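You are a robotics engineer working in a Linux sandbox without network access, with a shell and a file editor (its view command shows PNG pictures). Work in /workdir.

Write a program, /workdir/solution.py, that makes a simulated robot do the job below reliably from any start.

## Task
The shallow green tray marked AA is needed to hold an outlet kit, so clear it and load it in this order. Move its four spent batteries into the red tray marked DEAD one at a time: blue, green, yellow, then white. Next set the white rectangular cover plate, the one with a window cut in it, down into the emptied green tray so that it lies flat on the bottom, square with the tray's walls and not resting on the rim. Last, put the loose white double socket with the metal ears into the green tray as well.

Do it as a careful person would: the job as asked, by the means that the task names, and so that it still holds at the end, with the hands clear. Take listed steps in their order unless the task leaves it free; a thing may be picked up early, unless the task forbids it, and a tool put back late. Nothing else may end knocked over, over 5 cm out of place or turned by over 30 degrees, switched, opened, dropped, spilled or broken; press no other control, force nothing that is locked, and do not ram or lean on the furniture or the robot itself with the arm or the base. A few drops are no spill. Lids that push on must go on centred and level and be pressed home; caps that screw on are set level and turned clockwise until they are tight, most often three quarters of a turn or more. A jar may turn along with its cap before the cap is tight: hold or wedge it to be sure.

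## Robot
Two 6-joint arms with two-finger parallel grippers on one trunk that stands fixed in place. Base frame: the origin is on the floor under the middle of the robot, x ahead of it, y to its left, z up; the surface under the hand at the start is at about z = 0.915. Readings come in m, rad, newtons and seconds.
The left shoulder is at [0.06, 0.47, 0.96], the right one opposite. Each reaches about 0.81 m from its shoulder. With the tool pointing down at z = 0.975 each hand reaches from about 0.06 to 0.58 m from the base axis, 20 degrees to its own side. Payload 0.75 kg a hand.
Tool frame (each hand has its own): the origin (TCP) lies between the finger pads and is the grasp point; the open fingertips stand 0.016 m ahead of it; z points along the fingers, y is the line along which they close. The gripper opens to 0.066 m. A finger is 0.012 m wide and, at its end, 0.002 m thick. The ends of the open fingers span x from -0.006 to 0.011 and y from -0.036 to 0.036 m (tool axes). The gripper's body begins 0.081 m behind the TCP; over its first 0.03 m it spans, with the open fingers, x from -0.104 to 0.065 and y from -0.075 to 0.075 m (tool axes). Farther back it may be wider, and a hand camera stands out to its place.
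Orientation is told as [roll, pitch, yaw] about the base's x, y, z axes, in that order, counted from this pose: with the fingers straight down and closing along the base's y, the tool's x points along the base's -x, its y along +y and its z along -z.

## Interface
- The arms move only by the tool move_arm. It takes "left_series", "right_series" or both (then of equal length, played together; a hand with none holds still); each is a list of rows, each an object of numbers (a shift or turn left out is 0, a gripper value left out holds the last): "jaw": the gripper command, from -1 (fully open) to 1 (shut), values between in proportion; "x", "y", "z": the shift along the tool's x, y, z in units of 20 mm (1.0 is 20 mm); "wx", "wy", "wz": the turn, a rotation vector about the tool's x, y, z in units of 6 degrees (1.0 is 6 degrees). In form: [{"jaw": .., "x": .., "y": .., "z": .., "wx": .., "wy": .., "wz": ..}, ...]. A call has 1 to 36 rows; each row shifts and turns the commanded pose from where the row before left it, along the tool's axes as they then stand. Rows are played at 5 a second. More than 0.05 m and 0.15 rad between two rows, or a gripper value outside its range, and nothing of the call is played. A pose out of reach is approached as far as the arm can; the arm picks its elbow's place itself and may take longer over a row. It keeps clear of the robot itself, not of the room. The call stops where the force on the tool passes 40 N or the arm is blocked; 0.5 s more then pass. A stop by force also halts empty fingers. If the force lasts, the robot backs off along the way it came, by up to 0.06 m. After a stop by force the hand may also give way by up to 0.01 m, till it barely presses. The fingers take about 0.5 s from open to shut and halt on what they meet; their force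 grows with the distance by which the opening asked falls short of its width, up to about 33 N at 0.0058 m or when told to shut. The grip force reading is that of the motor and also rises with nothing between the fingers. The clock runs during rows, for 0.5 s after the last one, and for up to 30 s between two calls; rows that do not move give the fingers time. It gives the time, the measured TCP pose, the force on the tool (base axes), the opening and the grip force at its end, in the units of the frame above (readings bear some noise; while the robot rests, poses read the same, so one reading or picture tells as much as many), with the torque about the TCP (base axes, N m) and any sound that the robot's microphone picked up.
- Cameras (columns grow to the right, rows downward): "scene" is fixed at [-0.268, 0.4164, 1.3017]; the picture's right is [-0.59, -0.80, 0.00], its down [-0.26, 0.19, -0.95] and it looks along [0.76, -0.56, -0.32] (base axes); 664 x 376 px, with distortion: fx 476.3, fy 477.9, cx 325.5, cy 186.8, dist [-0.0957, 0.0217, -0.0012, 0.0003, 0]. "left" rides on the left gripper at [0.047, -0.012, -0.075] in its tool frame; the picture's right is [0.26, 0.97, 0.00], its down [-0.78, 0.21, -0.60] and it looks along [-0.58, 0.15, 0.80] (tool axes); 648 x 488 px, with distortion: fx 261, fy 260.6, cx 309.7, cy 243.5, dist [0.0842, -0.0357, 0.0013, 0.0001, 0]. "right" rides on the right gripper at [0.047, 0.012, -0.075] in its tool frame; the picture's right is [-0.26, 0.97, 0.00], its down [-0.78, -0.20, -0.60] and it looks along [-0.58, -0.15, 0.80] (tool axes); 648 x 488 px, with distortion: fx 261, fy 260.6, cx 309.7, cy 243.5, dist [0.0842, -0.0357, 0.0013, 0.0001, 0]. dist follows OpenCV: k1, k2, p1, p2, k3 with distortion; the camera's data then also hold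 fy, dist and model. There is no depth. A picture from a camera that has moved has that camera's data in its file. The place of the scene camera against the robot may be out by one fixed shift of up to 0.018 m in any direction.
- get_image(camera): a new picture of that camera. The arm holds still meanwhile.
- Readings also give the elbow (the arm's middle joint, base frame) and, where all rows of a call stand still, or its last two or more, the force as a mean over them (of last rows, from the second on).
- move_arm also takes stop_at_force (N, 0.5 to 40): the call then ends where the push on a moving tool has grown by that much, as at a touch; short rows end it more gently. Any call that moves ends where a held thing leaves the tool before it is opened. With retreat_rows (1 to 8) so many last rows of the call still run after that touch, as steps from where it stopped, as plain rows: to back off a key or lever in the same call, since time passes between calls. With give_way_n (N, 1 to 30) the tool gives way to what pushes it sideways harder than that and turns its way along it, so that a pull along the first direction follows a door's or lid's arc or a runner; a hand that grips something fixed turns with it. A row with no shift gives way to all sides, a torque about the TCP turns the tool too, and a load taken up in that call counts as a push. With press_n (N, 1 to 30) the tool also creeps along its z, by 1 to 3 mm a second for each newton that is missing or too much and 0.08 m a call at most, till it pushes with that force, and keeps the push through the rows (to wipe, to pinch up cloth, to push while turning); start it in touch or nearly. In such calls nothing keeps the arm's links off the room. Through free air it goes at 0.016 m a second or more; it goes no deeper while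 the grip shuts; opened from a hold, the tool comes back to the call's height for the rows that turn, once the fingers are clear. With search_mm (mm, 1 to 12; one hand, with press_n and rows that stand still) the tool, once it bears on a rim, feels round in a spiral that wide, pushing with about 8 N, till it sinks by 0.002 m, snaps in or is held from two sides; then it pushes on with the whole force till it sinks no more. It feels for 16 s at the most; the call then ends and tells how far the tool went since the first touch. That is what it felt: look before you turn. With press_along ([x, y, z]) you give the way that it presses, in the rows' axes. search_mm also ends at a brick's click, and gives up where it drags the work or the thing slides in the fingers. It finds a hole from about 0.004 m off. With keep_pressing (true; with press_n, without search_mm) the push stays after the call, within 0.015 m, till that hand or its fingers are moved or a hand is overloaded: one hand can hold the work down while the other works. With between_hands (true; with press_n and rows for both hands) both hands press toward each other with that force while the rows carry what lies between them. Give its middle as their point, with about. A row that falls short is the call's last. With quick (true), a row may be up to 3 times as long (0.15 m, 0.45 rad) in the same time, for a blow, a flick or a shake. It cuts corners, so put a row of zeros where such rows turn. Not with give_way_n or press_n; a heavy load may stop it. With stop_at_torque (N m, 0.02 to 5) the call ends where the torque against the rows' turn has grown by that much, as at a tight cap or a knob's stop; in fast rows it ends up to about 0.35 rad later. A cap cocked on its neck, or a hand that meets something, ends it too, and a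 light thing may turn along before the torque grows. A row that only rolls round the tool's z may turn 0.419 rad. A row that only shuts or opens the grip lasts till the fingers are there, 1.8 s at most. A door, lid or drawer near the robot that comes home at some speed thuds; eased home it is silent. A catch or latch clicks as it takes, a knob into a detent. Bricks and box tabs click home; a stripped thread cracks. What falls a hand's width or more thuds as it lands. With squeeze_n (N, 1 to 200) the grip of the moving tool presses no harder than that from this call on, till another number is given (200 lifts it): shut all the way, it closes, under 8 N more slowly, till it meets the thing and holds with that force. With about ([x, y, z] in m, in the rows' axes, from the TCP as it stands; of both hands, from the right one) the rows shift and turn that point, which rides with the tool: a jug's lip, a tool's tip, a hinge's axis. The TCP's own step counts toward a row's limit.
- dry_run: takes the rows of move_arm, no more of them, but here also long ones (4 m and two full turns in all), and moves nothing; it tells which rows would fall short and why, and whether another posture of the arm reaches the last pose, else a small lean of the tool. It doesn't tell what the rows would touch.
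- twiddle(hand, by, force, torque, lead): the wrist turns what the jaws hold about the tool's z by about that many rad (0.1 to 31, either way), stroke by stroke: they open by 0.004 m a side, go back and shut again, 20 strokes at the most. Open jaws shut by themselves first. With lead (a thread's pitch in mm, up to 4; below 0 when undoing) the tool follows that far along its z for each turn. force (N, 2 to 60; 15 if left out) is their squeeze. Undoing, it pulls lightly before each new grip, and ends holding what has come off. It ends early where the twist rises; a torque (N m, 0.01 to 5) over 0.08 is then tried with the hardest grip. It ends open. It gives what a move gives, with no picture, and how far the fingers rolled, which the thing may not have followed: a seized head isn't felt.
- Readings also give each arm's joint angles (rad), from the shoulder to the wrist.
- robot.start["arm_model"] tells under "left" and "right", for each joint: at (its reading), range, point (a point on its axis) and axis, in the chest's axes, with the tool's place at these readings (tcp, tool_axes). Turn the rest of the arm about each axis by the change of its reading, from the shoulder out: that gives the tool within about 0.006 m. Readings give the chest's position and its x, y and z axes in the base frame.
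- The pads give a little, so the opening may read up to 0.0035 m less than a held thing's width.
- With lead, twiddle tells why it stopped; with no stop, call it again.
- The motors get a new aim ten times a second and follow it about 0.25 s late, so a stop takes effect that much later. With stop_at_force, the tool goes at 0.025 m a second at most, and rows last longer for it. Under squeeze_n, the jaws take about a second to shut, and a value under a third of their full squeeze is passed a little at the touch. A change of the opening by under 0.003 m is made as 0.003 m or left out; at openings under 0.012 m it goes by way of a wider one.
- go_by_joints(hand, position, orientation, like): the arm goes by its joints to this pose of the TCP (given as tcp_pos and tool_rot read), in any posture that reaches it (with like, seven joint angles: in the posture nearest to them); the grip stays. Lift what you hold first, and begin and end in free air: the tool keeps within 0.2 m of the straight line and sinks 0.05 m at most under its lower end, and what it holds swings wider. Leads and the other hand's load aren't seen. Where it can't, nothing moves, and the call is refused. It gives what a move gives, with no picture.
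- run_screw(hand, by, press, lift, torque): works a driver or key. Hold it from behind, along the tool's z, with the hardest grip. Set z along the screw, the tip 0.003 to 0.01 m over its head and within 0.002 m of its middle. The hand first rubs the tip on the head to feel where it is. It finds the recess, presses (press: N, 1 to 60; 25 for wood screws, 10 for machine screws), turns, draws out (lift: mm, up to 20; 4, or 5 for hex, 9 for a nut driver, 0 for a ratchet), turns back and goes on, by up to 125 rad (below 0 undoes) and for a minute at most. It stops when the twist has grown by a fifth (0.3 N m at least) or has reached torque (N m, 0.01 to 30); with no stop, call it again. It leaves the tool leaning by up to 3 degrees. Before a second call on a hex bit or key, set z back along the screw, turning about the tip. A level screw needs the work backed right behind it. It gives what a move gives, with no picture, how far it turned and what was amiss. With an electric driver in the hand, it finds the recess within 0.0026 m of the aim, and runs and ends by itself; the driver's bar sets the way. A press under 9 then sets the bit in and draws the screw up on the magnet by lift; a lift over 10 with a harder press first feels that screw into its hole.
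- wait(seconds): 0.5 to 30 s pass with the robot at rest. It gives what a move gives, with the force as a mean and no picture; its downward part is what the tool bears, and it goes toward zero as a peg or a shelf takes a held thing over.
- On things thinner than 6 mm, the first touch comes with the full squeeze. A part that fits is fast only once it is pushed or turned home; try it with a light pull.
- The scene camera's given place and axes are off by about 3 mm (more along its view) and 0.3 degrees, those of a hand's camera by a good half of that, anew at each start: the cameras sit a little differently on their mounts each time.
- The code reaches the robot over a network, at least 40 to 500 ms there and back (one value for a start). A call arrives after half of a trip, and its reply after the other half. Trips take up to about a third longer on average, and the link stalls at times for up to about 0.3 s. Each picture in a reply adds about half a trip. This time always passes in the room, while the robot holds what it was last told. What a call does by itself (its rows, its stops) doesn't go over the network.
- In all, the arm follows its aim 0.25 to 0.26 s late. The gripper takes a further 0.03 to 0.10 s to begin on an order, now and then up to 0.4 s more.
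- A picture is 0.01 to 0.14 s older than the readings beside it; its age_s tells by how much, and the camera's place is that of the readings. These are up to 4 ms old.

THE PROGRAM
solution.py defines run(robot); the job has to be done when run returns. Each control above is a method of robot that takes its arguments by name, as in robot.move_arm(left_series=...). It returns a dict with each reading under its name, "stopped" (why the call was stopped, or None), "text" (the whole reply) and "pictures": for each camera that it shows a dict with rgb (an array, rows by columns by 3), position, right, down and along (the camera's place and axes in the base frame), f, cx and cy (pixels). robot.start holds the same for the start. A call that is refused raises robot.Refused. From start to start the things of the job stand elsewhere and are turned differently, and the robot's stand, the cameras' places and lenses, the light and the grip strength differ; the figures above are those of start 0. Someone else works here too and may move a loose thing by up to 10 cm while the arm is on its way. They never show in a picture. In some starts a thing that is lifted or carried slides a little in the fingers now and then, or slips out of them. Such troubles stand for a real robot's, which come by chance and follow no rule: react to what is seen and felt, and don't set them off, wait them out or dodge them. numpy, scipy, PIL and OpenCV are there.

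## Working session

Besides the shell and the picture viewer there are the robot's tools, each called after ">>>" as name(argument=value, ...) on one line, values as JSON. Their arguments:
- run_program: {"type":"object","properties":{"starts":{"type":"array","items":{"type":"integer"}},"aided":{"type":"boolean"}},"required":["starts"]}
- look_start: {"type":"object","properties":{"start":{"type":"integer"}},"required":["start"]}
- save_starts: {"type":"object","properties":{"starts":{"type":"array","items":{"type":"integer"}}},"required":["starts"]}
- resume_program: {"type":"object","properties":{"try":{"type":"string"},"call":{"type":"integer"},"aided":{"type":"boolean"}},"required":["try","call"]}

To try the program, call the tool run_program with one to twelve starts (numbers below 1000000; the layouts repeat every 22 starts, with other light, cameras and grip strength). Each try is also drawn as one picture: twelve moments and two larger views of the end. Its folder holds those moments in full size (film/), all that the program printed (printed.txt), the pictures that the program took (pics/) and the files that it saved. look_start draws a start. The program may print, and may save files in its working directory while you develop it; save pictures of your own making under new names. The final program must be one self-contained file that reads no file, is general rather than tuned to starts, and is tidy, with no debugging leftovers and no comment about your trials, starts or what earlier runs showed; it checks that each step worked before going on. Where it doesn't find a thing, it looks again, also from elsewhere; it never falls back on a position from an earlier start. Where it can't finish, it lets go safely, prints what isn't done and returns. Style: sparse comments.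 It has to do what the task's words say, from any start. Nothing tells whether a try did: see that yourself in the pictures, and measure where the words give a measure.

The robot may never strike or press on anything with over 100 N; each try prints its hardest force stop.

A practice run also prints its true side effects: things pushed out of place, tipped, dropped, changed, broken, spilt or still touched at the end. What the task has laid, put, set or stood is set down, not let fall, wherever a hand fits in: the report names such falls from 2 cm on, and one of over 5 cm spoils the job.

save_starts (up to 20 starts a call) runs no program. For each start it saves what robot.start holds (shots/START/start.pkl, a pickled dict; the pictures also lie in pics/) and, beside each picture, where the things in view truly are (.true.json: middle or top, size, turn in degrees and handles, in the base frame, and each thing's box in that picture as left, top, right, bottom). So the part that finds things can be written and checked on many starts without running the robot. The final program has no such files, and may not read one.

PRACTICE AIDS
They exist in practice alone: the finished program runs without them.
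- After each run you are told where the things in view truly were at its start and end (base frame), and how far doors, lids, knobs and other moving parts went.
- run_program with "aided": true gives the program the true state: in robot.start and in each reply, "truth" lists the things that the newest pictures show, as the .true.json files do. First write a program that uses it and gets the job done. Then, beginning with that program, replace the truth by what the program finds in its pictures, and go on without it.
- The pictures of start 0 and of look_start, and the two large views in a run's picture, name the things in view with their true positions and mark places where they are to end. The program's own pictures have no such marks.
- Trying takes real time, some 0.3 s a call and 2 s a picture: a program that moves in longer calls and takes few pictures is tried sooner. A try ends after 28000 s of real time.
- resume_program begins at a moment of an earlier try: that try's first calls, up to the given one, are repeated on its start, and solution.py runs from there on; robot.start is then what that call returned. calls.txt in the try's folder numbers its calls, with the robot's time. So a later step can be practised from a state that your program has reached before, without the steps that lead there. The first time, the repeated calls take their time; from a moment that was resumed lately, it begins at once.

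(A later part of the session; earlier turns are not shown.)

>>> run_program(starts=[3,8,4,21], aided=true)

```text
start 3: the program ran to its end; ended at 126 s after 71 calls; force stops 3, the hardest at 40 N; side effects: none; picture: runs/008_start3/film.png
truly, at the start (base frame, m): AA battery middle [0.512, -0.114, 0.926], turned -92.0 degrees; parts bin middle [0.393, 0.091, 0.935], turned -17.0 degrees; AA battery middle [0.484, -0.113, 0.926], turned -92.0 degrees; AA battery middle [0.456, -0.112, 0.926], turned -92.0 degrees; AA battery middle [0.428, -0.111, 0.926], turned -92.0 degrees; cover plate middle [0.341, -0.326, 0.917], turned -102.0 degrees; aa bin top [0.472, -0.113, 0.919], turned 178.0 degrees; spare outlet middle [0.328, -0.142, 0.928], turned 99.0 degrees; parts bin middle [0.472, -0.113, 0.926], turned 178.0 degrees; battery pack middle [0.61, 0.45, 0.941], turned -90.0 degrees; outlet tester middle [0.581, -0.217, 0.933], turned -70.0 degrees; voltage pen power key middle [0.572, 0.26, 0.937], slid to -0.0 (shut 0.0, open 0.003); nine volt battery middle [0.58, -0.34, 0.923], turned -90.0 degrees; voltage pen middle [0.576, 0.207, 0.925], turned -86.0 degrees; shade carton middle [0.66, 0.735, 1.065], turned -90.0 degrees; plaid scarf middle [0.663, 0.744, 1.094], its own corners [[0.548, 0.876, 0.918], [0.541, 0.612, 0.92], [0.769, 0.607, 0.918], [0.763, 0.84, 0.918]], 31% lying open
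truly, at the end (base frame, m): AA battery middle [0.512, -0.114, 0.926], turned -92.0 degrees; parts bin middle [0.393, 0.091, 0.935], turned -17.0 degrees; AA battery middle [0.484, -0.113, 0.926], turned -92.0 degrees; AA battery middle [0.456, -0.112, 0.926], turned -92.0 degrees; AA battery middle [0.428, -0.111, 0.926], turned -92.0 degrees; cover plate middle [0.341, -0.326, 0.917], turned -102.0 degrees; aa bin top [0.472, -0.113, 0.919], turned 178.0 degrees; spare outlet middle [0.328, -0.142, 0.928], turned 99.0 degrees; parts bin middle [0.472, -0.113, 0.926], turned 178.0 degrees; nine volt battery middle [0.58, -0.34, 0.923], turned -90.0 degrees; voltage pen power key middle [0.572, 0.26, 0.937], slid to -0.0 (shut 0.0, open 0.003); outlet tester middle [0.581, -0.217, 0.933], turned -70.0 degrees; battery pack middle [0.61, 0.45, 0.941], turned -90.0 degrees; voltage pen middle [0.576, 0.207, 0.925], turned -86.0 degrees; splicing stand middle [0.61, -0.49, 0.932], turned -10.0 degrees; smoke alarm test button middle [0.67, -0.38, 0.945], slid to -0.0 (shut 0.0, open 0.003)
truly, parts that move: voltage pen power key slides from 0 (shut) to 3 (open) mm: -0 at the start, -0 to -0 on the way, -0 at the end; battery tester slider slides from 0 (shut) to 24 (open) mm: -0 at the start, -0 to -0 on the way, -0 at the end; label printer print key slides from 0 (shut) to 3 (open) mm: -0 at the start, -0 to -0 on the way, -0 at the end; label printer word dial turns from 0 (shut) to 140 (open) degrees: 0 at the start, 0 to 0 on the way, 0 at the end; smoke alarm test button slides from 0 (shut) to 3 (open) mm: -0 at the start, -0 to -0 on the way, -0 at the end
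cal 0.1876734336650527
STOPPED 35 stopped in row 3 (right hand): the force on the tool passed its limit at 40 N (the readings are from after the stop); the commanded pose is now the measured one
STOPPED 36 stopped in row 3 (right hand): the force on the tool passed its limit at 40 N (the readings are from after the stop); the commanded pose is now the measured one
STOPPED 63 stopped in row 4 (left hand): the force on the tool passed its limit at 40 N (the readings are from after the stop); the commanded pose is now the measured one
real 175 s, cpu 9 s

start 8: the program ran to its end; ended at 133 s after 69 calls; force stops 0; side effects: none; picture: runs/008_start8/film.png
truly, at the start (base frame, m): AA battery middle [0.451, 0.048, 0.926], turned 81.0 degrees; parts bin middle [0.47, 0.28, 0.935], turned -60.0 degrees; AA battery middle [0.479, 0.043, 0.926], turned 81.0 degrees; AA battery middle [0.506, 0.039, 0.926], turned 81.0 degrees; AA battery middle [0.534, 0.034, 0.926], turned 81.0 degrees; cover plate middle [0.376, -0.242, 0.917], turned -66.0 degrees; aa bin top [0.491, 0.042, 0.919], turned -9.0 degrees; spare outlet middle [0.358, 0.101, 0.928], turned 4.0 degrees; parts bin middle [0.491, 0.042, 0.926], turned -9.0 degrees; outlet tester middle [0.581, -0.067, 0.933], turned -70.0 degrees; nine volt battery middle [0.58, -0.19, 0.923], turned -90.0 degrees; wiring box middle [0.59, 0.2, 0.95], turned -5.0 degrees; battery tester slider middle [0.62, 0.038, 0.942], slid to -0.0 (shut 0.0, open 0.024); battery tester middle [0.63, 0.08, 0.93], turned -90.0 degrees
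truly, at the end (base frame, m): AA battery middle [0.451, 0.048, 0.926], turned 81.0 degrees; parts bin middle [0.391, 0.235, 0.935], turned -59.0 degrees; AA battery middle [0.479, 0.043, 0.926], turned 81.0 degrees; AA battery middle [0.506, 0.039, 0.926], turned 81.0 degrees; AA battery middle [0.534, 0.034, 0.926], turned 81.0 degrees; cover plate middle [0.376, -0.242, 0.917], turned -66.0 degrees; aa bin top [0.491, 0.042, 0.919], turned -9.0 degrees; spare outlet middle [0.358, 0.101, 0.928], turned 4.0 degrees; parts bin middle [0.491, 0.042, 0.926], turned -9.0 degrees; voltage pen power key middle [0.572, 0.41, 0.937], slid to -0.0 (shut 0.0, open 0.003); voltage pen middle [0.576, 0.357, 0.925], turned -86.0 degrees; splicing stand middle [0.61, -0.34, 0.932], turned -10.0 degrees; wiring box middle [0.59, 0.2, 0.95], turned -5.0 degrees; nine volt battery middle [0.58, -0.19, 0.923], turned -90.0 degrees; warm white light bulb middle [0.657, -0.486, 0.942], turned -90.0 degrees
truly, parts that move: battery tester slider slides from 0 (shut) to 24 (open) mm: -0 at the start, -0 to -0 on the way, -0 at the end; label printer print key slides from 0 (shut) to 3 (open) mm: -0 at the start, -0 to -0 on the way, -0 at the end; smoke alarm test button slides from 0 (shut) to 3 (open) mm: -0 at the start, -0 to -0 on the way, -0 at the end; voltage pen power key slides from 0 (shut) to 3 (open) mm: -0 at the start, -0 to -0 on the way, -0 at the end; label printer word dial turns from 0 (shut) to 140 (open) degrees: 0 at the start, 0 to 0 on the way, 0 at the end; label printer switch turns from -7 (shut) to 7 (open) degrees: -7 at the start, -7 to -7 on the way, -7 at the end
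cal 0.16256794017684126
real 179 s, cpu 9 s

start 4: the program ran to its end; ended at 117 s after 69 calls; force stops 0; side effects: none; picture: runs/008_start4/film.png
truly, at the start (base frame, m): AA battery middle [0.488, -0.011, 0.926], turned -96.0 degrees; parts bin middle [0.308, 0.193, 0.935], turned -92.0 degrees; AA battery middle [0.46, -0.008, 0.926], turned -96.0 degrees; AA battery middle [0.432, -0.006, 0.926], turned -96.0 degrees; AA battery middle [0.404, -0.003, 0.926], turned -96.0 degrees; cover plate middle [0.276, -0.258, 0.917], turned -139.0 degrees; aa bin top [0.448, -0.008, 0.919], turned 174.0 degrees; spare outlet middle [0.268, 0.066, 0.928], turned -53.0 degrees; parts bin middle [0.448, -0.008, 0.926], turned 174.0 degrees; wiring box middle [0.54, 0.15, 0.95], turned -5.0 degrees; outlet tester middle [0.531, -0.117, 0.933], turned -70.0 degrees; nine volt battery middle [0.53, -0.24, 0.923], turned -90.0 degrees; battery tester slider middle [0.57, -0.012, 0.942], slid to -0.0 (shut 0.0, open 0.024); voltage pen middle [0.526, 0.307, 0.925], turned -86.0 degrees; battery tester middle [0.58, 0.03, 0.93], turned -90.0 degrees; voltage pen power key middle [0.522, 0.36, 0.937], slid to -0.0 (shut 0.0, open 0.003)
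truly, at the end (base frame, m): AA battery middle [0.488, -0.011, 0.926], turned -96.0 degrees; parts bin middle [0.308, 0.193, 0.935], turned -92.0 degrees; AA battery middle [0.46, -0.008, 0.926], turned -96.0 degrees; AA battery middle [0.432, -0.006, 0.926], turned -96.0 degrees; AA battery middle [0.404, -0.003, 0.926], turned -96.0 degrees; cover plate middle [0.276, -0.258, 0.917], turned -139.0 degrees; aa bin top [0.448, -0.008, 0.919], turned 174.0 degrees; spare outlet middle [0.268, 0.066, 0.928], turned -53.0 degrees; parts bin middle [0.448, -0.008, 0.926], turned 174.0 degrees; voltage pen middle [0.526, 0.307, 0.925], turned -86.0 degrees; splicing stand middle [0.56, -0.39, 0.932], turned -10.0 degrees; nine volt battery middle [0.53, -0.24, 0.923], turned -90.0 degrees; wiring box middle [0.54, 0.15, 0.95], turned -5.0 degrees; warm white light bulb middle [0.607, -0.536, 0.942], turned -90.0 degrees; smoke alarm test button middle [0.62, -0.28, 0.945], slid to -0.0 (shut 0.0, open 0.003); outlet tester middle [0.531, -0.117, 0.933], turned -70.0 degrees
truly, parts that move: battery tester slider slides from 0 (shut) to 24 (open) mm: -0 at the start, -0 to -0 on the way, -0 at the end; voltage pen power key slides from 0 (shut) to 3 (open) mm: -0 at the start, -0 to -0 on the way, -0 at the end; label printer print key slides from 0 (shut) to 3 (open) mm: -0 at the start, -0 to -0 on the way, -0 at the end; smoke alarm test button slides from 0 (shut) to 3 (open) mm: -0 at the start, -0 to -0 on the way, -0 at the end; label printer word dial turns from 0 (shut) to 140 (open) degrees: 0 at the start, 0 to 0 on the way, 0 at the end; label printer switch turns from -7 (shut) to 7 (open) degrees: -7 at the start, -7 to -7 on the way, -7 at the end
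cal 0.2228699257591886
real 165 s, cpu 9 s

start 21: the program ran to its end; ended at 121 s after 63 calls; force stops 0; side effects: none; picture: runs/008_start21/film.png
truly, at the start (base frame, m): AA battery middle [0.439, -0.185, 0.926], turned 19.0 degrees; parts bin middle [0.389, 0.154, 0.935], turned 53.0 degrees; AA battery middle [0.448, -0.212, 0.926], turned 19.0 degrees; AA battery middle [0.457, -0.238, 0.926], turned 19.0 degrees; AA battery middle [0.466, -0.265, 0.926], turned 19.0 degrees; cover plate middle [0.456, -0.371, 0.917], turned 74.0 degrees; aa bin top [0.453, -0.223, 0.919], turned -71.0 degrees; spare outlet middle [0.394, -0.023, 0.928], turned -166.0 degrees; parts bin middle [0.453, -0.223, 0.926], turned -71.0 degrees; battery pack middle [0.66, 0.45, 0.941], turned -90.0 degrees; outlet tester middle [0.631, -0.217, 0.933], turned -70.0 degrees; nine volt battery middle [0.63, -0.34, 0.923], turned -90.0 degrees; voltage pen middle [0.626, 0.207, 0.925], turned -86.0 degrees; shade carton middle [0.71, 0.735, 1.065], turned -90.0 degrees; plaid scarf middle [0.713, 0.744, 1.094], its own corners [[0.598, 0.876, 0.918], [0.591, 0.612, 0.92], [0.819, 0.607, 0.918], [0.813, 0.84, 0.918]], 31% lying open; battery tester slider middle [0.67, -0.112, 0.942], slid to -0.0 (shut 0.0, open 0.024)
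truly, at the end (base frame, m): AA battery middle [0.439, -0.185, 0.926], turned 19.0 degrees; parts bin middle [0.389, 0.154, 0.935], turned 53.0 degrees; AA battery middle [0.448, -0.212, 0.926], turned 19.0 degrees; AA battery middle [0.457, -0.238, 0.926], turned 19.0 degrees; AA battery middle [0.466, -0.265, 0.926], turned 19.0 degrees; cover plate middle [0.456, -0.371, 0.917], turned 74.0 degrees; aa bin top [0.453, -0.223, 0.919], turned -71.0 degrees; spare outlet middle [0.394, -0.023, 0.928], turned -166.0 degrees; parts bin middle [0.453, -0.223, 0.926], turned -71.0 degrees; voltage pen power key middle [0.622, 0.26, 0.937], slid to -0.0 (shut 0.0, open 0.003); nine volt battery middle [0.63, -0.34, 0.923], turned -90.0 degrees; battery pack middle [0.66, 0.45, 0.941], turned -90.0 degrees; voltage pen middle [0.626, 0.207, 0.925], turned -86.0 degrees; outlet tester middle [0.631, -0.217, 0.933], turned -70.0 degrees
truly, parts that move: battery tester slider slides from 0 (shut) to 24 (open) mm: -0 at the start, -0 to -0 on the way, -0 at the end; voltage pen power key slides from 0 (shut) to 3 (open) mm: -0 at the start, -0 to -0 on the way, -0 at the end; label printer print key slides from 0 (shut) to 3 (open) mm: -0 at the start, -0 to -0 on the way, -0 at the end; label printer word dial turns from 0 (shut) to 140 (open) degrees: 0 at the start, 0 to 0 on the way, 0 at the end; smoke alarm test button slides from 0 (shut) to 3 (open) mm: -0 at the start, -0 to -0 on the way, -0 at the end
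cal 0.24900874349693436
real 163 s, cpu 9 s
```

```bash
cd /workdir && cat src/a_base.py
```

```text
"""Clears the green tray of its batteries, then loads it with the cover plate and the socket."""
import itertools

import cv2
import numpy as np
from scipy import ndimage
from scipy.optimize import least_squares
from scipy.spatial.transform import Rotation

BENCH = 0.915
UP = np.array([0.0, 0.0, 1.0])
DOWN = np.diag([-1.0, 1.0, -1.0])
TIP = np.array([0.004, 0.0, 0.0155])  # hand poses are those of this point, between the fingers' ends
OPEN = 0.066
REACH = 0.588  # shoulder to wrist


class Setback(Exception):
    """A step did not work out; the job looks again and retries."""


# ---------------------------------------------------------------- geometry

def pose(position=(0, 0, 0), rotation=np.eye(3)):
    position, rotation = np.asarray(position, float), np.asarray(rotation, float)
    T = np.zeros(np.broadcast_shapes(position.shape[:-1], rotation.shape[:-2]) + (4, 4))
    T[..., :3, :3], T[..., :3, 3], T[..., 3, 3] = rotation, position, 1
    return T


def turn(axis, angle):
    angle = np.asarray(angle, float)
    i, j = {'x': (1, 2), 'y': (2, 0), 'z': (0, 1)}[axis]
    R = np.zeros(angle.shape + (3, 3)) + np.eye(3)
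    R[..., i, i] = R[..., j, j] = np.cos(angle)
    R[..., j, i], R[..., i, j] = np.sin(angle), -np.sin(angle)
    return R


def from_rotvec(v):
    return Rotation.from_rotvec(v).as_matrix()


def to_rotvec(R):
    return Rotation.from_matrix(R).as_rotvec()


def inv(T):
    return np.linalg.inv(T)


def apply(T, points):
    return points @ np.swapaxes(T[..., :3, :3], -1, -2) + T[..., None, :3, 3]


def shifted(T, by):
    return pose(T[..., :3, 3] + by, T[..., :3, :3])


def flat_pose(x, y, z, yaw):
    return pose(np.stack(np.broadcast_arrays(x, y, z), -1), turn('z', yaw))


def heading(T):
    return np.arctan2(T[..., 1, 0], T[..., 0, 0])


def norm(v):
    return np.linalg.norm(v, axis=-1)


def unit(v):
    return v / np.maximum(norm(v), 1e-12)[..., None]


def grid(*axes):
    return np.stack(np.meshgrid(*axes, indexing='ij'), -1).reshape(-1, len(axes)).astype(float)


# ---------------------------------------------------------------- the hand's shape

# Sections of a finger: distance behind its end, x from, x to, inner y, outer y (from half the opening).
FINGER = np.array([[0.000, -0.0049, 0.0048, 0.0000, 0.0024],
                   [0.042, -0.0200, 0.0135, 0.0040, 0.0197],
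                   [0.050, -0.0228, 0.0215, 0.0047, 0.0235],
                   [0.058, -0.0256, 0.0260, 0.0055, 0.0255],
                   [0.068, -0.0275, 0.0240, 0.0063, 0.0265],
                   [0.073, -0.0240, 0.0170, 0.0065, 0.0270],
                   [0.097, -0.0220, 0.0150, 0.0085, 0.0300]])


def finger_section(depth, width, side):
    x0, x1, y0, y1 = (np.interp(depth, FINGER[:, 0], FINGER[:, k]) for k in range(1, 5))
    return grid([x0, x1], side * (width / 2 + np.array([y0, y1])), [-depth])


def finger_outline(width):
    """Points on the fingertips' edges as the hand's camera sees them, their directions, and points within."""
    points, directions, within = [], [], []
    for side in (1, -1):
        end, back = finger_section(0, width, side), finger_section(0.03, width, side)
        for a, b in ((end[3], back[3]), (end[0], back[0]), (end[0], end[2])):
            for t in np.linspace(0.2, 0.8, 8):
                points.append(a + t * (b - a))
                directions.append(b - a)
                within.append(finger_section(0.02, width, side).mean(0))
    return np.array(points), np.array(directions), np.array(within)


# ---------------------------------------------------------------- one arm

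class Arm:
    """Kinematics and motion. Angles are: waist, shoulder, elbow, forearm roll, wrist pitch, tool roll."""

    # Calibration: joint offsets, sag of shoulder and elbow, base shift, camera shift, camera turn.
    SPREAD = np.array([.03, .015, .015, .06, .02, .05, .02, .02] + [.002] * 3 + [.0003] * 3 + [.003] * 3)

    def __init__(self, robot, name):
        self.robot, self.name = robot, name
        self.side = 1 if name == 'left' else -1
        model = robot.start['arm_model'][name]
        points = np.array(model['point'])
        self.shoulder = points[1] + np.round(robot.start['chest position'], 3)
        self.upper, self.fore = norm(points[3] - points[1]), norm(points[5] - points[3])
        self.hand = TIP + UP * norm(model['tcp'] - points[5])
        self.calibration = np.zeros(len(self.SPREAD))
        self.mount = np.eye(4)
        self.mount_shift = np.zeros(3)
        self.lag_trim = np.zeros((2, 6))
        self.command = None
        self.take(robot.start)

    def forward(self, q):
        waist = turn('z', q[..., 0])
        upper, fore = waist @ turn('y', q[..., 1]), waist @ turn('y', q[..., 1] + q[..., 2])
        R = fore @ turn('x', q[..., 3]) @ turn('y', q[..., 4]) @ turn('x', q[..., 5]) @ turn('y', np.pi / 2)
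        return pose(self.shoulder + self.upper * upper[..., 0] + self.fore * fore[..., 0] + R @ self.hand, R)

    def wrist(self, T):
        return T[..., :3, 3] - T[..., :3, :3] @ self.hand - self.shoulder

    def inverse(self, T):
        w = self.wrist(T)
        span = np.minimum(norm(w), self.upper + self.fore - 1e-6)
        waist, dip = np.arctan2(w[..., 1], w[..., 0]), -np.arctan2(w[..., 2], norm(w[..., :2]))
        rise, fall = (np.arccos(np.clip((span ** 2 + a ** 2 - b ** 2) / (2 * span * a), -1, 1))
                      for a, b in ((self.upper, self.fore), (self.fore, self.upper)))
        W = turn('y', -dip - fall) @ turn('z', -waist) @ T[..., :3, :3] @ turn('y', -np.pi / 2)
        return np.stack([waist, dip - rise, rise + fall, np.arctan2(W[..., 1, 0], -W[..., 2, 0]),
                         np.arccos(np.clip(W[..., 0, 0], -1, 1)), np.arctan2(W[..., 0, 1], W[..., 0, 2])], -1)

    def levers(self, q):
        """How far out the weight hangs from the shoulder and from the elbow."""
        T = self.forward(q)
        out = norm((self.wrist(T) + 0.06 * T[..., :3, 2])[..., :2])
        return out, out - self.upper * np.cos(q[..., 1])

    def offsets(self, q, calibration):
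        out, fore = self.levers(q)
        error = np.zeros_like(q) + calibration[:6]
        error[..., 1] += calibration[6] * (out - 0.5)
        error[..., 2] += calibration[7] * (fore - 0.3)
        return error

    def true_pose(self, q, calibration=None):
        calibration = self.calibration if calibration is None else calibration
        return shifted(self.forward(q + self.offsets(q, calibration)), calibration[8:11])

    def angles_for(self, T):
        q = self.inverse(shifted(T, -self.calibration[8:11]))
        return q - self.offsets(q - self.offsets(q, self.calibration), self.calibration)

    def camera_in_hand(self, calibration=None):
        calibration = self.calibration if calibration is None else calibration
        return pose(calibration[11:14], from_rotvec(calibration[14:17])) @ shifted(self.mount, self.mount_shift)

    @property
    def pose(self):
        return self.true_pose(self.q)

    def take(self, reply):
        R = Rotation.from_euler('xyz', reply[self.name + '_tool_rot']).as_matrix() @ DOWN
        self.read = pose(reply[self.name + '_tcp_pos'], R) @ pose(TIP)
        self.q = self.inverse(self.read)
        self.width = reply[self.name + '_grip_width']

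    def strain(self, T):
        """A cost for awkward postures; infinite for those the arm should not take."""
        q, span = self.inverse(T), norm(self.wrist(T))
        fine = ((span < REACH) & (span > 0.25) & (q[..., 4] > 0.35) & (q[..., 4] < 2.1)
                & (np.abs(q[..., 3]) < 1.4) & (np.abs(q[..., 5]) < 2.5))
        cost = 0.15 * q[..., 5] ** 2 + 0.5 * (np.maximum(span - REACH + 0.03, 0) / 0.03) ** 2
        return np.where(fine, cost, np.inf)

    def within_reach(self, T):
        """The pose, leant about the fingertips toward the shoulder as far as the arm needs."""
        axis = unit(np.cross(T[:3, 3] - self.shoulder, UP))
        lean = np.radians(np.arange(0, 70, 0.25))
        options = pose(T[:3, 3], from_rotvec(lean[:, None] * axis) @ T[:3, :3])
        fine = (norm(self.wrist(options)) < REACH + 0.002) & (self.inverse(options)[:, 4] < 2.13)
        if not fine.any():
            raise Setback('a pose is out of reach')
        return options[fine.argmax()]

    def lag(self, q, sense):
        """How far each joint's command has to lead it, against weight and friction, to move in that sense."""
        out, fore = self.levers(q)
        weight = np.array([0, -0.053 * out, -0.018 * fore, 0, 0, 0])
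        friction = np.array([0.0025, 0.008 + 0.030 * out, 0.004 + 0.019 * fore, 0.0035, 0.0055, 0.0035])
        return weight + sense * friction + np.where(sense > 0, self.lag_trim[0], np.where(
            sense < 0, self.lag_trim[1], self.lag_trim.mean(0)))

    def anchor(self):
        """Gives the arm an absolute command a little higher up, from which later rows can count."""
        target = self.within_reach(shifted(self.read, 0.012 * UP))
        tcp = target @ pose(-TIP)
        try:
            self.take(self.robot.go_by_joints(
                hand=self.name, position=tcp[:3, 3].tolist(),
                orientation=Rotation.from_matrix(tcp[:3, :3] @ DOWN).as_euler('xyz').tolist()))
            self.command = target
        except self.robot.Refused:
            self.command = self.read

    def play(self, commands, jaw=None, **options):
        rows = []
        for before, after in zip([self.command] + commands, commands):
            step = pose(TIP) @ inv(before) @ after @ pose(-TIP)
            values = np.r_[step[:3, 3] / 0.02, to_rotvec(step[:3, :3]) / np.radians(6)]
            rows.append(dict(zip(('x', 'y', 'z', 'wx', 'wy', 'wz'), np.round(values, 6).tolist())))
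        if jaw is not None:
            rows[0]['jaw'] = float(np.clip(1 - 2 * jaw / OPEN, -1, 1))
        self.command = commands[-1]
        for first in range(0, len(rows), 36):
            reply = self.robot.move_arm(**{self.name + '_series': rows[first:first + 36]}, **options)
            self.take(reply)
            if reply['stopped']:
                self.command = self.read
                return reply['stopped']
        return None

    def path(self, start, goal, step):
        a, b = self.angles_for(start), self.angles_for(goal)
        count = int(np.ceil(max(norm(goal[:3, 3] - start[:3, 3]) / step, np.abs(b - a)[3:].sum() / 0.16,
                                norm(to_rotvec(start[:3, :3].T @ goal[:3, :3])) / 0.11, 1)))
        t = np.arange(1, count + 1)[:, None] / count
        poses = pose(start[:3, 3] + t * (goal - start)[:3, 3], self.true_pose(a + t * (b - a))[:, :3, :3])
        return [self.angles_for(self.within_reach(T)) for T in poses]

    def move(self, *goals, step=0.025, jaw=None):
        """Moves the fingertips in straight lines through the goals, a step to a row."""
        if self.command is None:
            self.anchor()
        angles, start = [], self.pose
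        for goal in goals:
            goal = self.within_reach(goal)
            angles += self.path(start, goal, step)
            start = goal
        aims, held, sense = [], self.q, np.zeros(6)
        for q in angles:
            moving = np.abs(q - held) > np.where((q - held) * sense > 0, 0, 0.001)
            new = np.where(moving, np.sign(q - held), sense)
            if (new != sense)[:3].any():  # the slack is taken up first, so that the joints start together
                aims.append(held + self.lag(held, np.where(new == sense, new, 0.8 * new)))
            held, sense = np.where(moving, q, held), new
            aims.append(held + self.lag(held, sense))
        commands = [self.command]
        for aim in aims:
            last, T = commands[-1], self.forward(aim)
            spin = to_rotvec(T[:3, :3] @ last[:3, :3].T)
            count = int(max(norm((T - last)[:3, 3]) / 0.045, norm(spin) / 0.145)) + 1
            commands += [pose(last[:3, 3] + t * (T - last)[:3, 3], from_rotvec(t * spin) @ last[:3, :3])
                         for t in np.arange(1, count + 1) / count]
        self.sense = sense
        return self.play(commands[1:] + commands[-1:], jaw)

    def joint_error(self, goal, spread):
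        """The joints' likeliest share in the distance to the goal; damped, since the arm is often nearly straight."""
        def twist(T):
            return np.concatenate([(T - here)[..., :3, 3] / 0.0007, to_rotvec(T[..., :3, :3] @ here[:3, :3].T) / 0.004], -1)

        here = self.pose
        J = twist(self.true_pose(self.q + 1e-5 * np.eye(6))).T / 1e-5
        return np.linalg.solve(J.T @ J + np.eye(6) / spread ** 2, J.T @ twist(goal))

    def travel(self, *goals, step=0.025, jaw=None):
        """A move that ends in free air, and so shows how much lead the joints need."""
        stopped = self.move(*goals, step=step, jaw=jaw)
        if not stopped:
            short = self.joint_error(self.within_reach(goals[-1]), 0.005)
            self.lag_trim += 0.2 * np.clip(short, -0.008, 0.008) * [self.sense > 0, self.sense < 0]
        return stopped

    def settle(self, goal, across=0.0012, height=0.002, tries=5):
        goal = self.within_reach(goal)
        for _ in range(tries):
            error = (goal - self.pose)[:3, 3]
            if norm(error[:2]) < across and abs(error[2]) < height:
                break
            self.travel(self.true_pose(self.q + self.joint_error(goal, 0.015)), step=0.006)

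    def set_jaw(self, width, **options):
        if self.command is None:
            self.anchor()
        self.play([self.command] * 3, width, **options)
```

```bash
cd /workdir && cat src/b_view.py
```

```text
# ---------------------------------------------------------------- pictures

class Area:
    """A raster over the bench: rows along x, columns along y."""

    def __init__(self, low, high, cell):
        self.low, self.cell = np.asarray(low, float), cell
        self.shape = tuple(np.round((np.asarray(high) - self.low) / cell).astype(int))

    def points(self, z):
        xy = self.place(np.stack(np.indices(self.shape), -1))
        return np.dstack([xy, np.full(self.shape, z)]).astype(np.float32)

    def place(self, index):
        return self.low + np.asarray(index) * self.cell

    def look_up(self, raster, xy):
        index = np.clip(np.round((xy - self.low) / self.cell).astype(int), 0, np.array(self.shape) - 1)
        return raster[index[..., 0], index[..., 1]]


WORKTOP = Area((0.12, -0.6), (0.75, 0.6), 0.0015)


def blur(image, sigma):
    return cv2.GaussianBlur(image, (0, 0), sigma)


def sample(image, pixels, how=cv2.INTER_LINEAR):
    pixels = np.asarray(pixels, np.float32)
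    return cv2.remap(image, pixels[None], None, how)[0] if pixels.ndim == 2 else cv2.remap(image, pixels, None, how)


class View:
    """A picture from a hand's camera."""

    def __init__(self, arm):
        self.arm, self.width, self.read = arm, arm.width, arm.read
        data = arm.robot.get_image(camera=arm.name)['pictures'][arm.name]
        self.rgb = np.asarray(data['rgb'], np.float32)
        self.focal, self.centre = np.array([data['f'], data.get('fy', data['f'])]), np.array([data['cx'], data['cy']])
        self.lens = np.array(data.get('dist', np.zeros(5)), float)
        axes = Rotation.from_matrix(np.array([data['right'], data['down'], data['along']]).T).as_matrix()
        self.given = pose(data['position'], axes)
        self.features = {}
        self.hand = self.camera = self.clear = None

    def angles(self):
        return self.arm.inverse(self.given @ inv(self.arm.mount))

    def locate(self):
        self.hand = self.arm.true_pose(self.angles())
        self.camera = self.hand @ self.arm.camera_in_hand()
        self.clear = np.ones(self.rgb.shape[:2], np.uint8)
        for side, (a, b) in itertools.product((1, -1), zip(FINGER[:-1, 0], FINGER[1:, 0])):
            self.hide(apply(self.hand, np.vstack([finger_section(d, self.width, side) for d in (a, b)])), 2 + 100 * a)
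        return self

    def hide(self, corners, margin=3):
        """Marks what a convex body with these corners covers."""
        t = np.linspace(0, 1, 7)[:, None, None, None]
        pixels = self.project((corners[:, None] * t + corners[None] * (1 - t)).reshape(-1, 3))
        hull = cv2.convexHull(np.clip(pixels, -3000, 3000).round().astype(np.int32))
        cv2.fillConvexPoly(self.clear, hull, 0)
        cv2.polylines(self.clear, [hull], True, 0, int(2 * margin))

    def project(self, points):
        local = (points - self.camera[:3, 3]) @ self.camera[:3, :3]
        x, y = np.moveaxis(local[..., :2] / np.maximum(local[..., 2:], 1e-4), -1, 0)
        k1, k2, p1, p2, k3 = self.lens
        r2 = np.minimum(x * x + y * y, 2.6)
        gain = 1 + r2 * (k1 + r2 * (k2 + r2 * k3)) + 2 * np.clip(p1 * y + p2 * x, -0.01, 0.01)
        return np.stack([x * gain + p2 * r2, y * gain + p1 * r2], -1) * self.focal + self.centre

    def sees(self, points):
        return sample(self.clear, np.clip(self.project(points), -9, 9999), cv2.INTER_NEAREST) > 0

    def from_above(self, image, area, z):
        """The image as laid on the level z, and where that is seen sharply enough."""
        points = area.points(z)
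        pixels = np.clip(self.project(points), -9, 9999)
        grain = norm(points - self.camera[:3, 3]) ** 2 / max(self.camera[2, 3] - z, 0.01) / self.focal[0]
        return sample(image, pixels), (sample(self.clear, pixels, cv2.INTER_NEAREST) > 0) & (grain < 0.003)

    def texture(self):
        rgb, seen = self.from_above(self.rgb, WORKTOP, BENCH)
        soft = blur(rgb, 1.0)
        high, low = soft.max(2), soft.min(2)
        grey = np.log(rgb.mean(2) + 20)
        return np.clip(blur(grey, 0.8) - blur(grey, 4), -0.2, 0.2), seen & (high - low < 0.3 * high + 8) & (low < 245)

    def edges(self, feature, points, directions, within, radius):
        """Looks across a model's edges for a fall of the feature: the pixels found, the normals, the falls."""
        pixels = self.project(points)
        along = unit(self.project(points + 1e-4 * unit(directions)) - pixels)
        normals = along[:, ::-1] * [1, -1]
        inward = self.project(points + 1e-3 * unit(within - points)) - pixels
        normals *= np.where((inward * normals).sum(1) > 0, -1, 1)[:, None]
        steps = np.arange(-radius - 1.25, radius + 1.3, 0.25)
        lines = np.clip(pixels[:, None] + normals[:, None] * steps[:, None], -9, 9999)
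        profile, clear = sample(feature, lines), sample(self.clear, lines, cv2.INTER_NEAREST)
        fall = (profile[:, :-10] - profile[:, 10:]) * clear[:, :-10] * clear[:, 10:]
        steps = steps[5:-5]
        best = (fall / (1 + (steps / (radius + 1)) ** 2)).argmax(1)
        return pixels + normals * steps[best, None], normals, fall[np.arange(len(best)), best]


# ---------------------------------------------------------------- calibration

def fit_mount(arm, views):
    """Finds where the camera sits against the fingertips that it sees."""
    mounts = np.array([inv(view.read) @ view.given for view in views])
    arm.mount = pose(mounts[:, :3, 3].mean(0), Rotation.from_matrix(mounts[:, :3, :3]).mean().as_matrix())
    dark = [-np.minimum(blur(view.rgb.max(2), 0.8), 150) for view in views]
    outlines = [finger_outline(view.width) for view in views]

    def misfit(shift):
        errors = []
        for view, outline, (pixels, normals, fall) in zip(views, outlines, found):
            view.camera = shifted(arm.mount, shift)
            errors.append(((view.project(outline[0]) - pixels) * normals).sum(1) * (fall > 15))
        return np.concatenate(errors + [shift / 0.005])

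    for radius in (18, 10, 5, 3):
        found = []
        for view, feature, outline in zip(views, dark, outlines):
            view.camera, view.clear = shifted(arm.mount, arm.mount_shift), np.ones(feature.shape, np.uint8)
            found.append(view.edges(feature, *outline, radius))
        arm.mount_shift = least_squares(misfit, arm.mount_shift, loss='soft_l1', f_scale=radius / 8, x_scale=1e-3).x


def match_patches(first, second, radius, half=10):
    """Raster places at which two views show the same bit of the bench's grain."""
    (a, seen_a), (b, seen_b) = first, second
    both = cv2.erode((seen_a & seen_b).astype(np.uint8), np.ones((2 * half + 1,) * 2, np.uint8))
    edge = half + radius
    places = np.argwhere(both[edge:-edge:10, edge:-edge:10]) * 10 + edge
    pairs = []
    for i, j in places[::len(places) // 150 + 1]:
        patch = a[i - half:i + half + 1, j - half:j + half + 1]
        if np.median(np.abs(patch)) < 0.01:
            continue
        score = cv2.matchTemplate(b[i - edge:i + edge + 1, j - edge:j + edge + 1], patch, cv2.TM_CCOEFF_NORMED)
        y, x = np.unravel_index(score.argmax(), score.shape)
        if score[y, x] < 0.65 or not (0 < x < 2 * radius and 0 < y < 2 * radius):
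            continue
        s = score[y - 1:y + 2, x - 1:x + 2]
        mixed = (s[0, 2] + s[2, 0] - s[0, 0] - s[2, 2]) / 4
        bend = np.array([[2 * s[1, 1] - s[0, 1] - s[2, 1], mixed], [mixed, 2 * s[1, 1] - s[1, 0] - s[1, 2]]])
        if np.linalg.eigvalsh(bend)[0] > 0.04:
            dy, dx = np.linalg.solve(bend, [(s[2, 1] - s[0, 1]) / 2, (s[1, 2] - s[1, 0]) / 2])
            pairs.append([(i, j), (i + y - radius + dy, j + x - radius + dx)])
    if len(pairs) < 12:
        return None
    pairs = np.array(pairs, np.float32)
    warp, agree = cv2.findHomography(pairs[:, 0], pairs[:, 1], cv2.RANSAC, 0.7)
    return pairs[agree.ravel() > 0] if warp is not None and agree.sum() >= 12 else None


def calibrate(arms, views):
    """Fits both arms' errors so that all views agree on the bench's grain. Returns the misfit in pixels."""
    angles = [np.array([view.angles() for view in views if view.arm is arm]) for arm in arms]
    views = [view for arm in arms for view in views if view.arm is arm]

    def misfit(x):
        cameras, strays = [], []
        for arm, q, calibration in zip(arms, angles, x.reshape(2, -1) * Arm.SPREAD):
            hands = arm.true_pose(q, calibration)
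            cameras.append(hands @ arm.camera_in_hand(calibration))
            strays.append((hands - arm.forward(q))[:, :3, 3].ravel() / 0.01)
        a, b = np.concatenate(cameras)[links.T]
        ray = np.einsum('nij,nj->ni', a[:, :3, :3], rays[:, 0])
        spot = a[:, :3, 3] + ray * ((BENCH - a[:, 2, 3]) / ray[:, 2])[:, None]
        seen = np.einsum('nji,nj->ni', b[:, :3, :3], unit(spot - b[:, :3, 3]))
        return np.concatenate([(seen - rays[:, 1]).ravel() * 500, x * 0.5] + strays)

    x = np.concatenate([arm.calibration / Arm.SPREAD for arm in arms])
    for radius in (20, 10, 3):
        textures = [view.locate().texture() for view in views]
        links, rays = [], []
        for link in itertools.combinations(range(len(views)), 2):
            pairs = match_patches(textures[link[0]], textures[link[1]], radius)
            if pairs is not None:
                spots = np.dstack([WORKTOP.place(pairs), np.full((len(pairs), 2), BENCH)])
                rays.append(np.stack([unit(apply(inv(views[k].camera), spots[:, n])) for n, k in enumerate(link)], 1))
                links += [link] * len(pairs)
        if not links:
            return np.inf
        links, rays = np.array(links), np.concatenate(rays)
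        x = least_squares(misfit, x, loss='soft_l1', f_scale=radius / 3, max_nfev=15).x
        for arm, calibration in zip(arms, x.reshape(2, -1) * Arm.SPREAD):
            arm.calibration = calibration
    for view in views:
        view.locate()
    return np.median(norm(misfit(x)[:3 * len(links)].reshape(-1, 3))) / 500 * views[0].focal[0]


def bare_bench(views):
    """Where two views from different places agree on the grain, nothing stands on the bench."""
    textures = [view.texture() for view in views]
    bare = np.zeros(WORKTOP.shape, bool)
    for i, j in itertools.combinations(range(len(views)), 2):
        if norm((views[i].camera - views[j].camera)[:3, 3]) > 0.05:
            (a, seen_a), (b, seen_b) = textures[i], textures[j]
            both = seen_a & seen_b
            a, b = np.clip(a, -0.06, 0.06) * both, np.clip(b, -0.06, 0.06) * both
            a, b = a - blur(a, 2), b - blur(b, 2)
            bare |= both & (blur(a * b, 4) > 0.7 * np.sqrt(blur(a * a, 4) * blur(b * b, 4)) + 1e-5)
    return ndimage.binary_opening(ndimage.binary_closing(bare, iterations=3), iterations=5)
```

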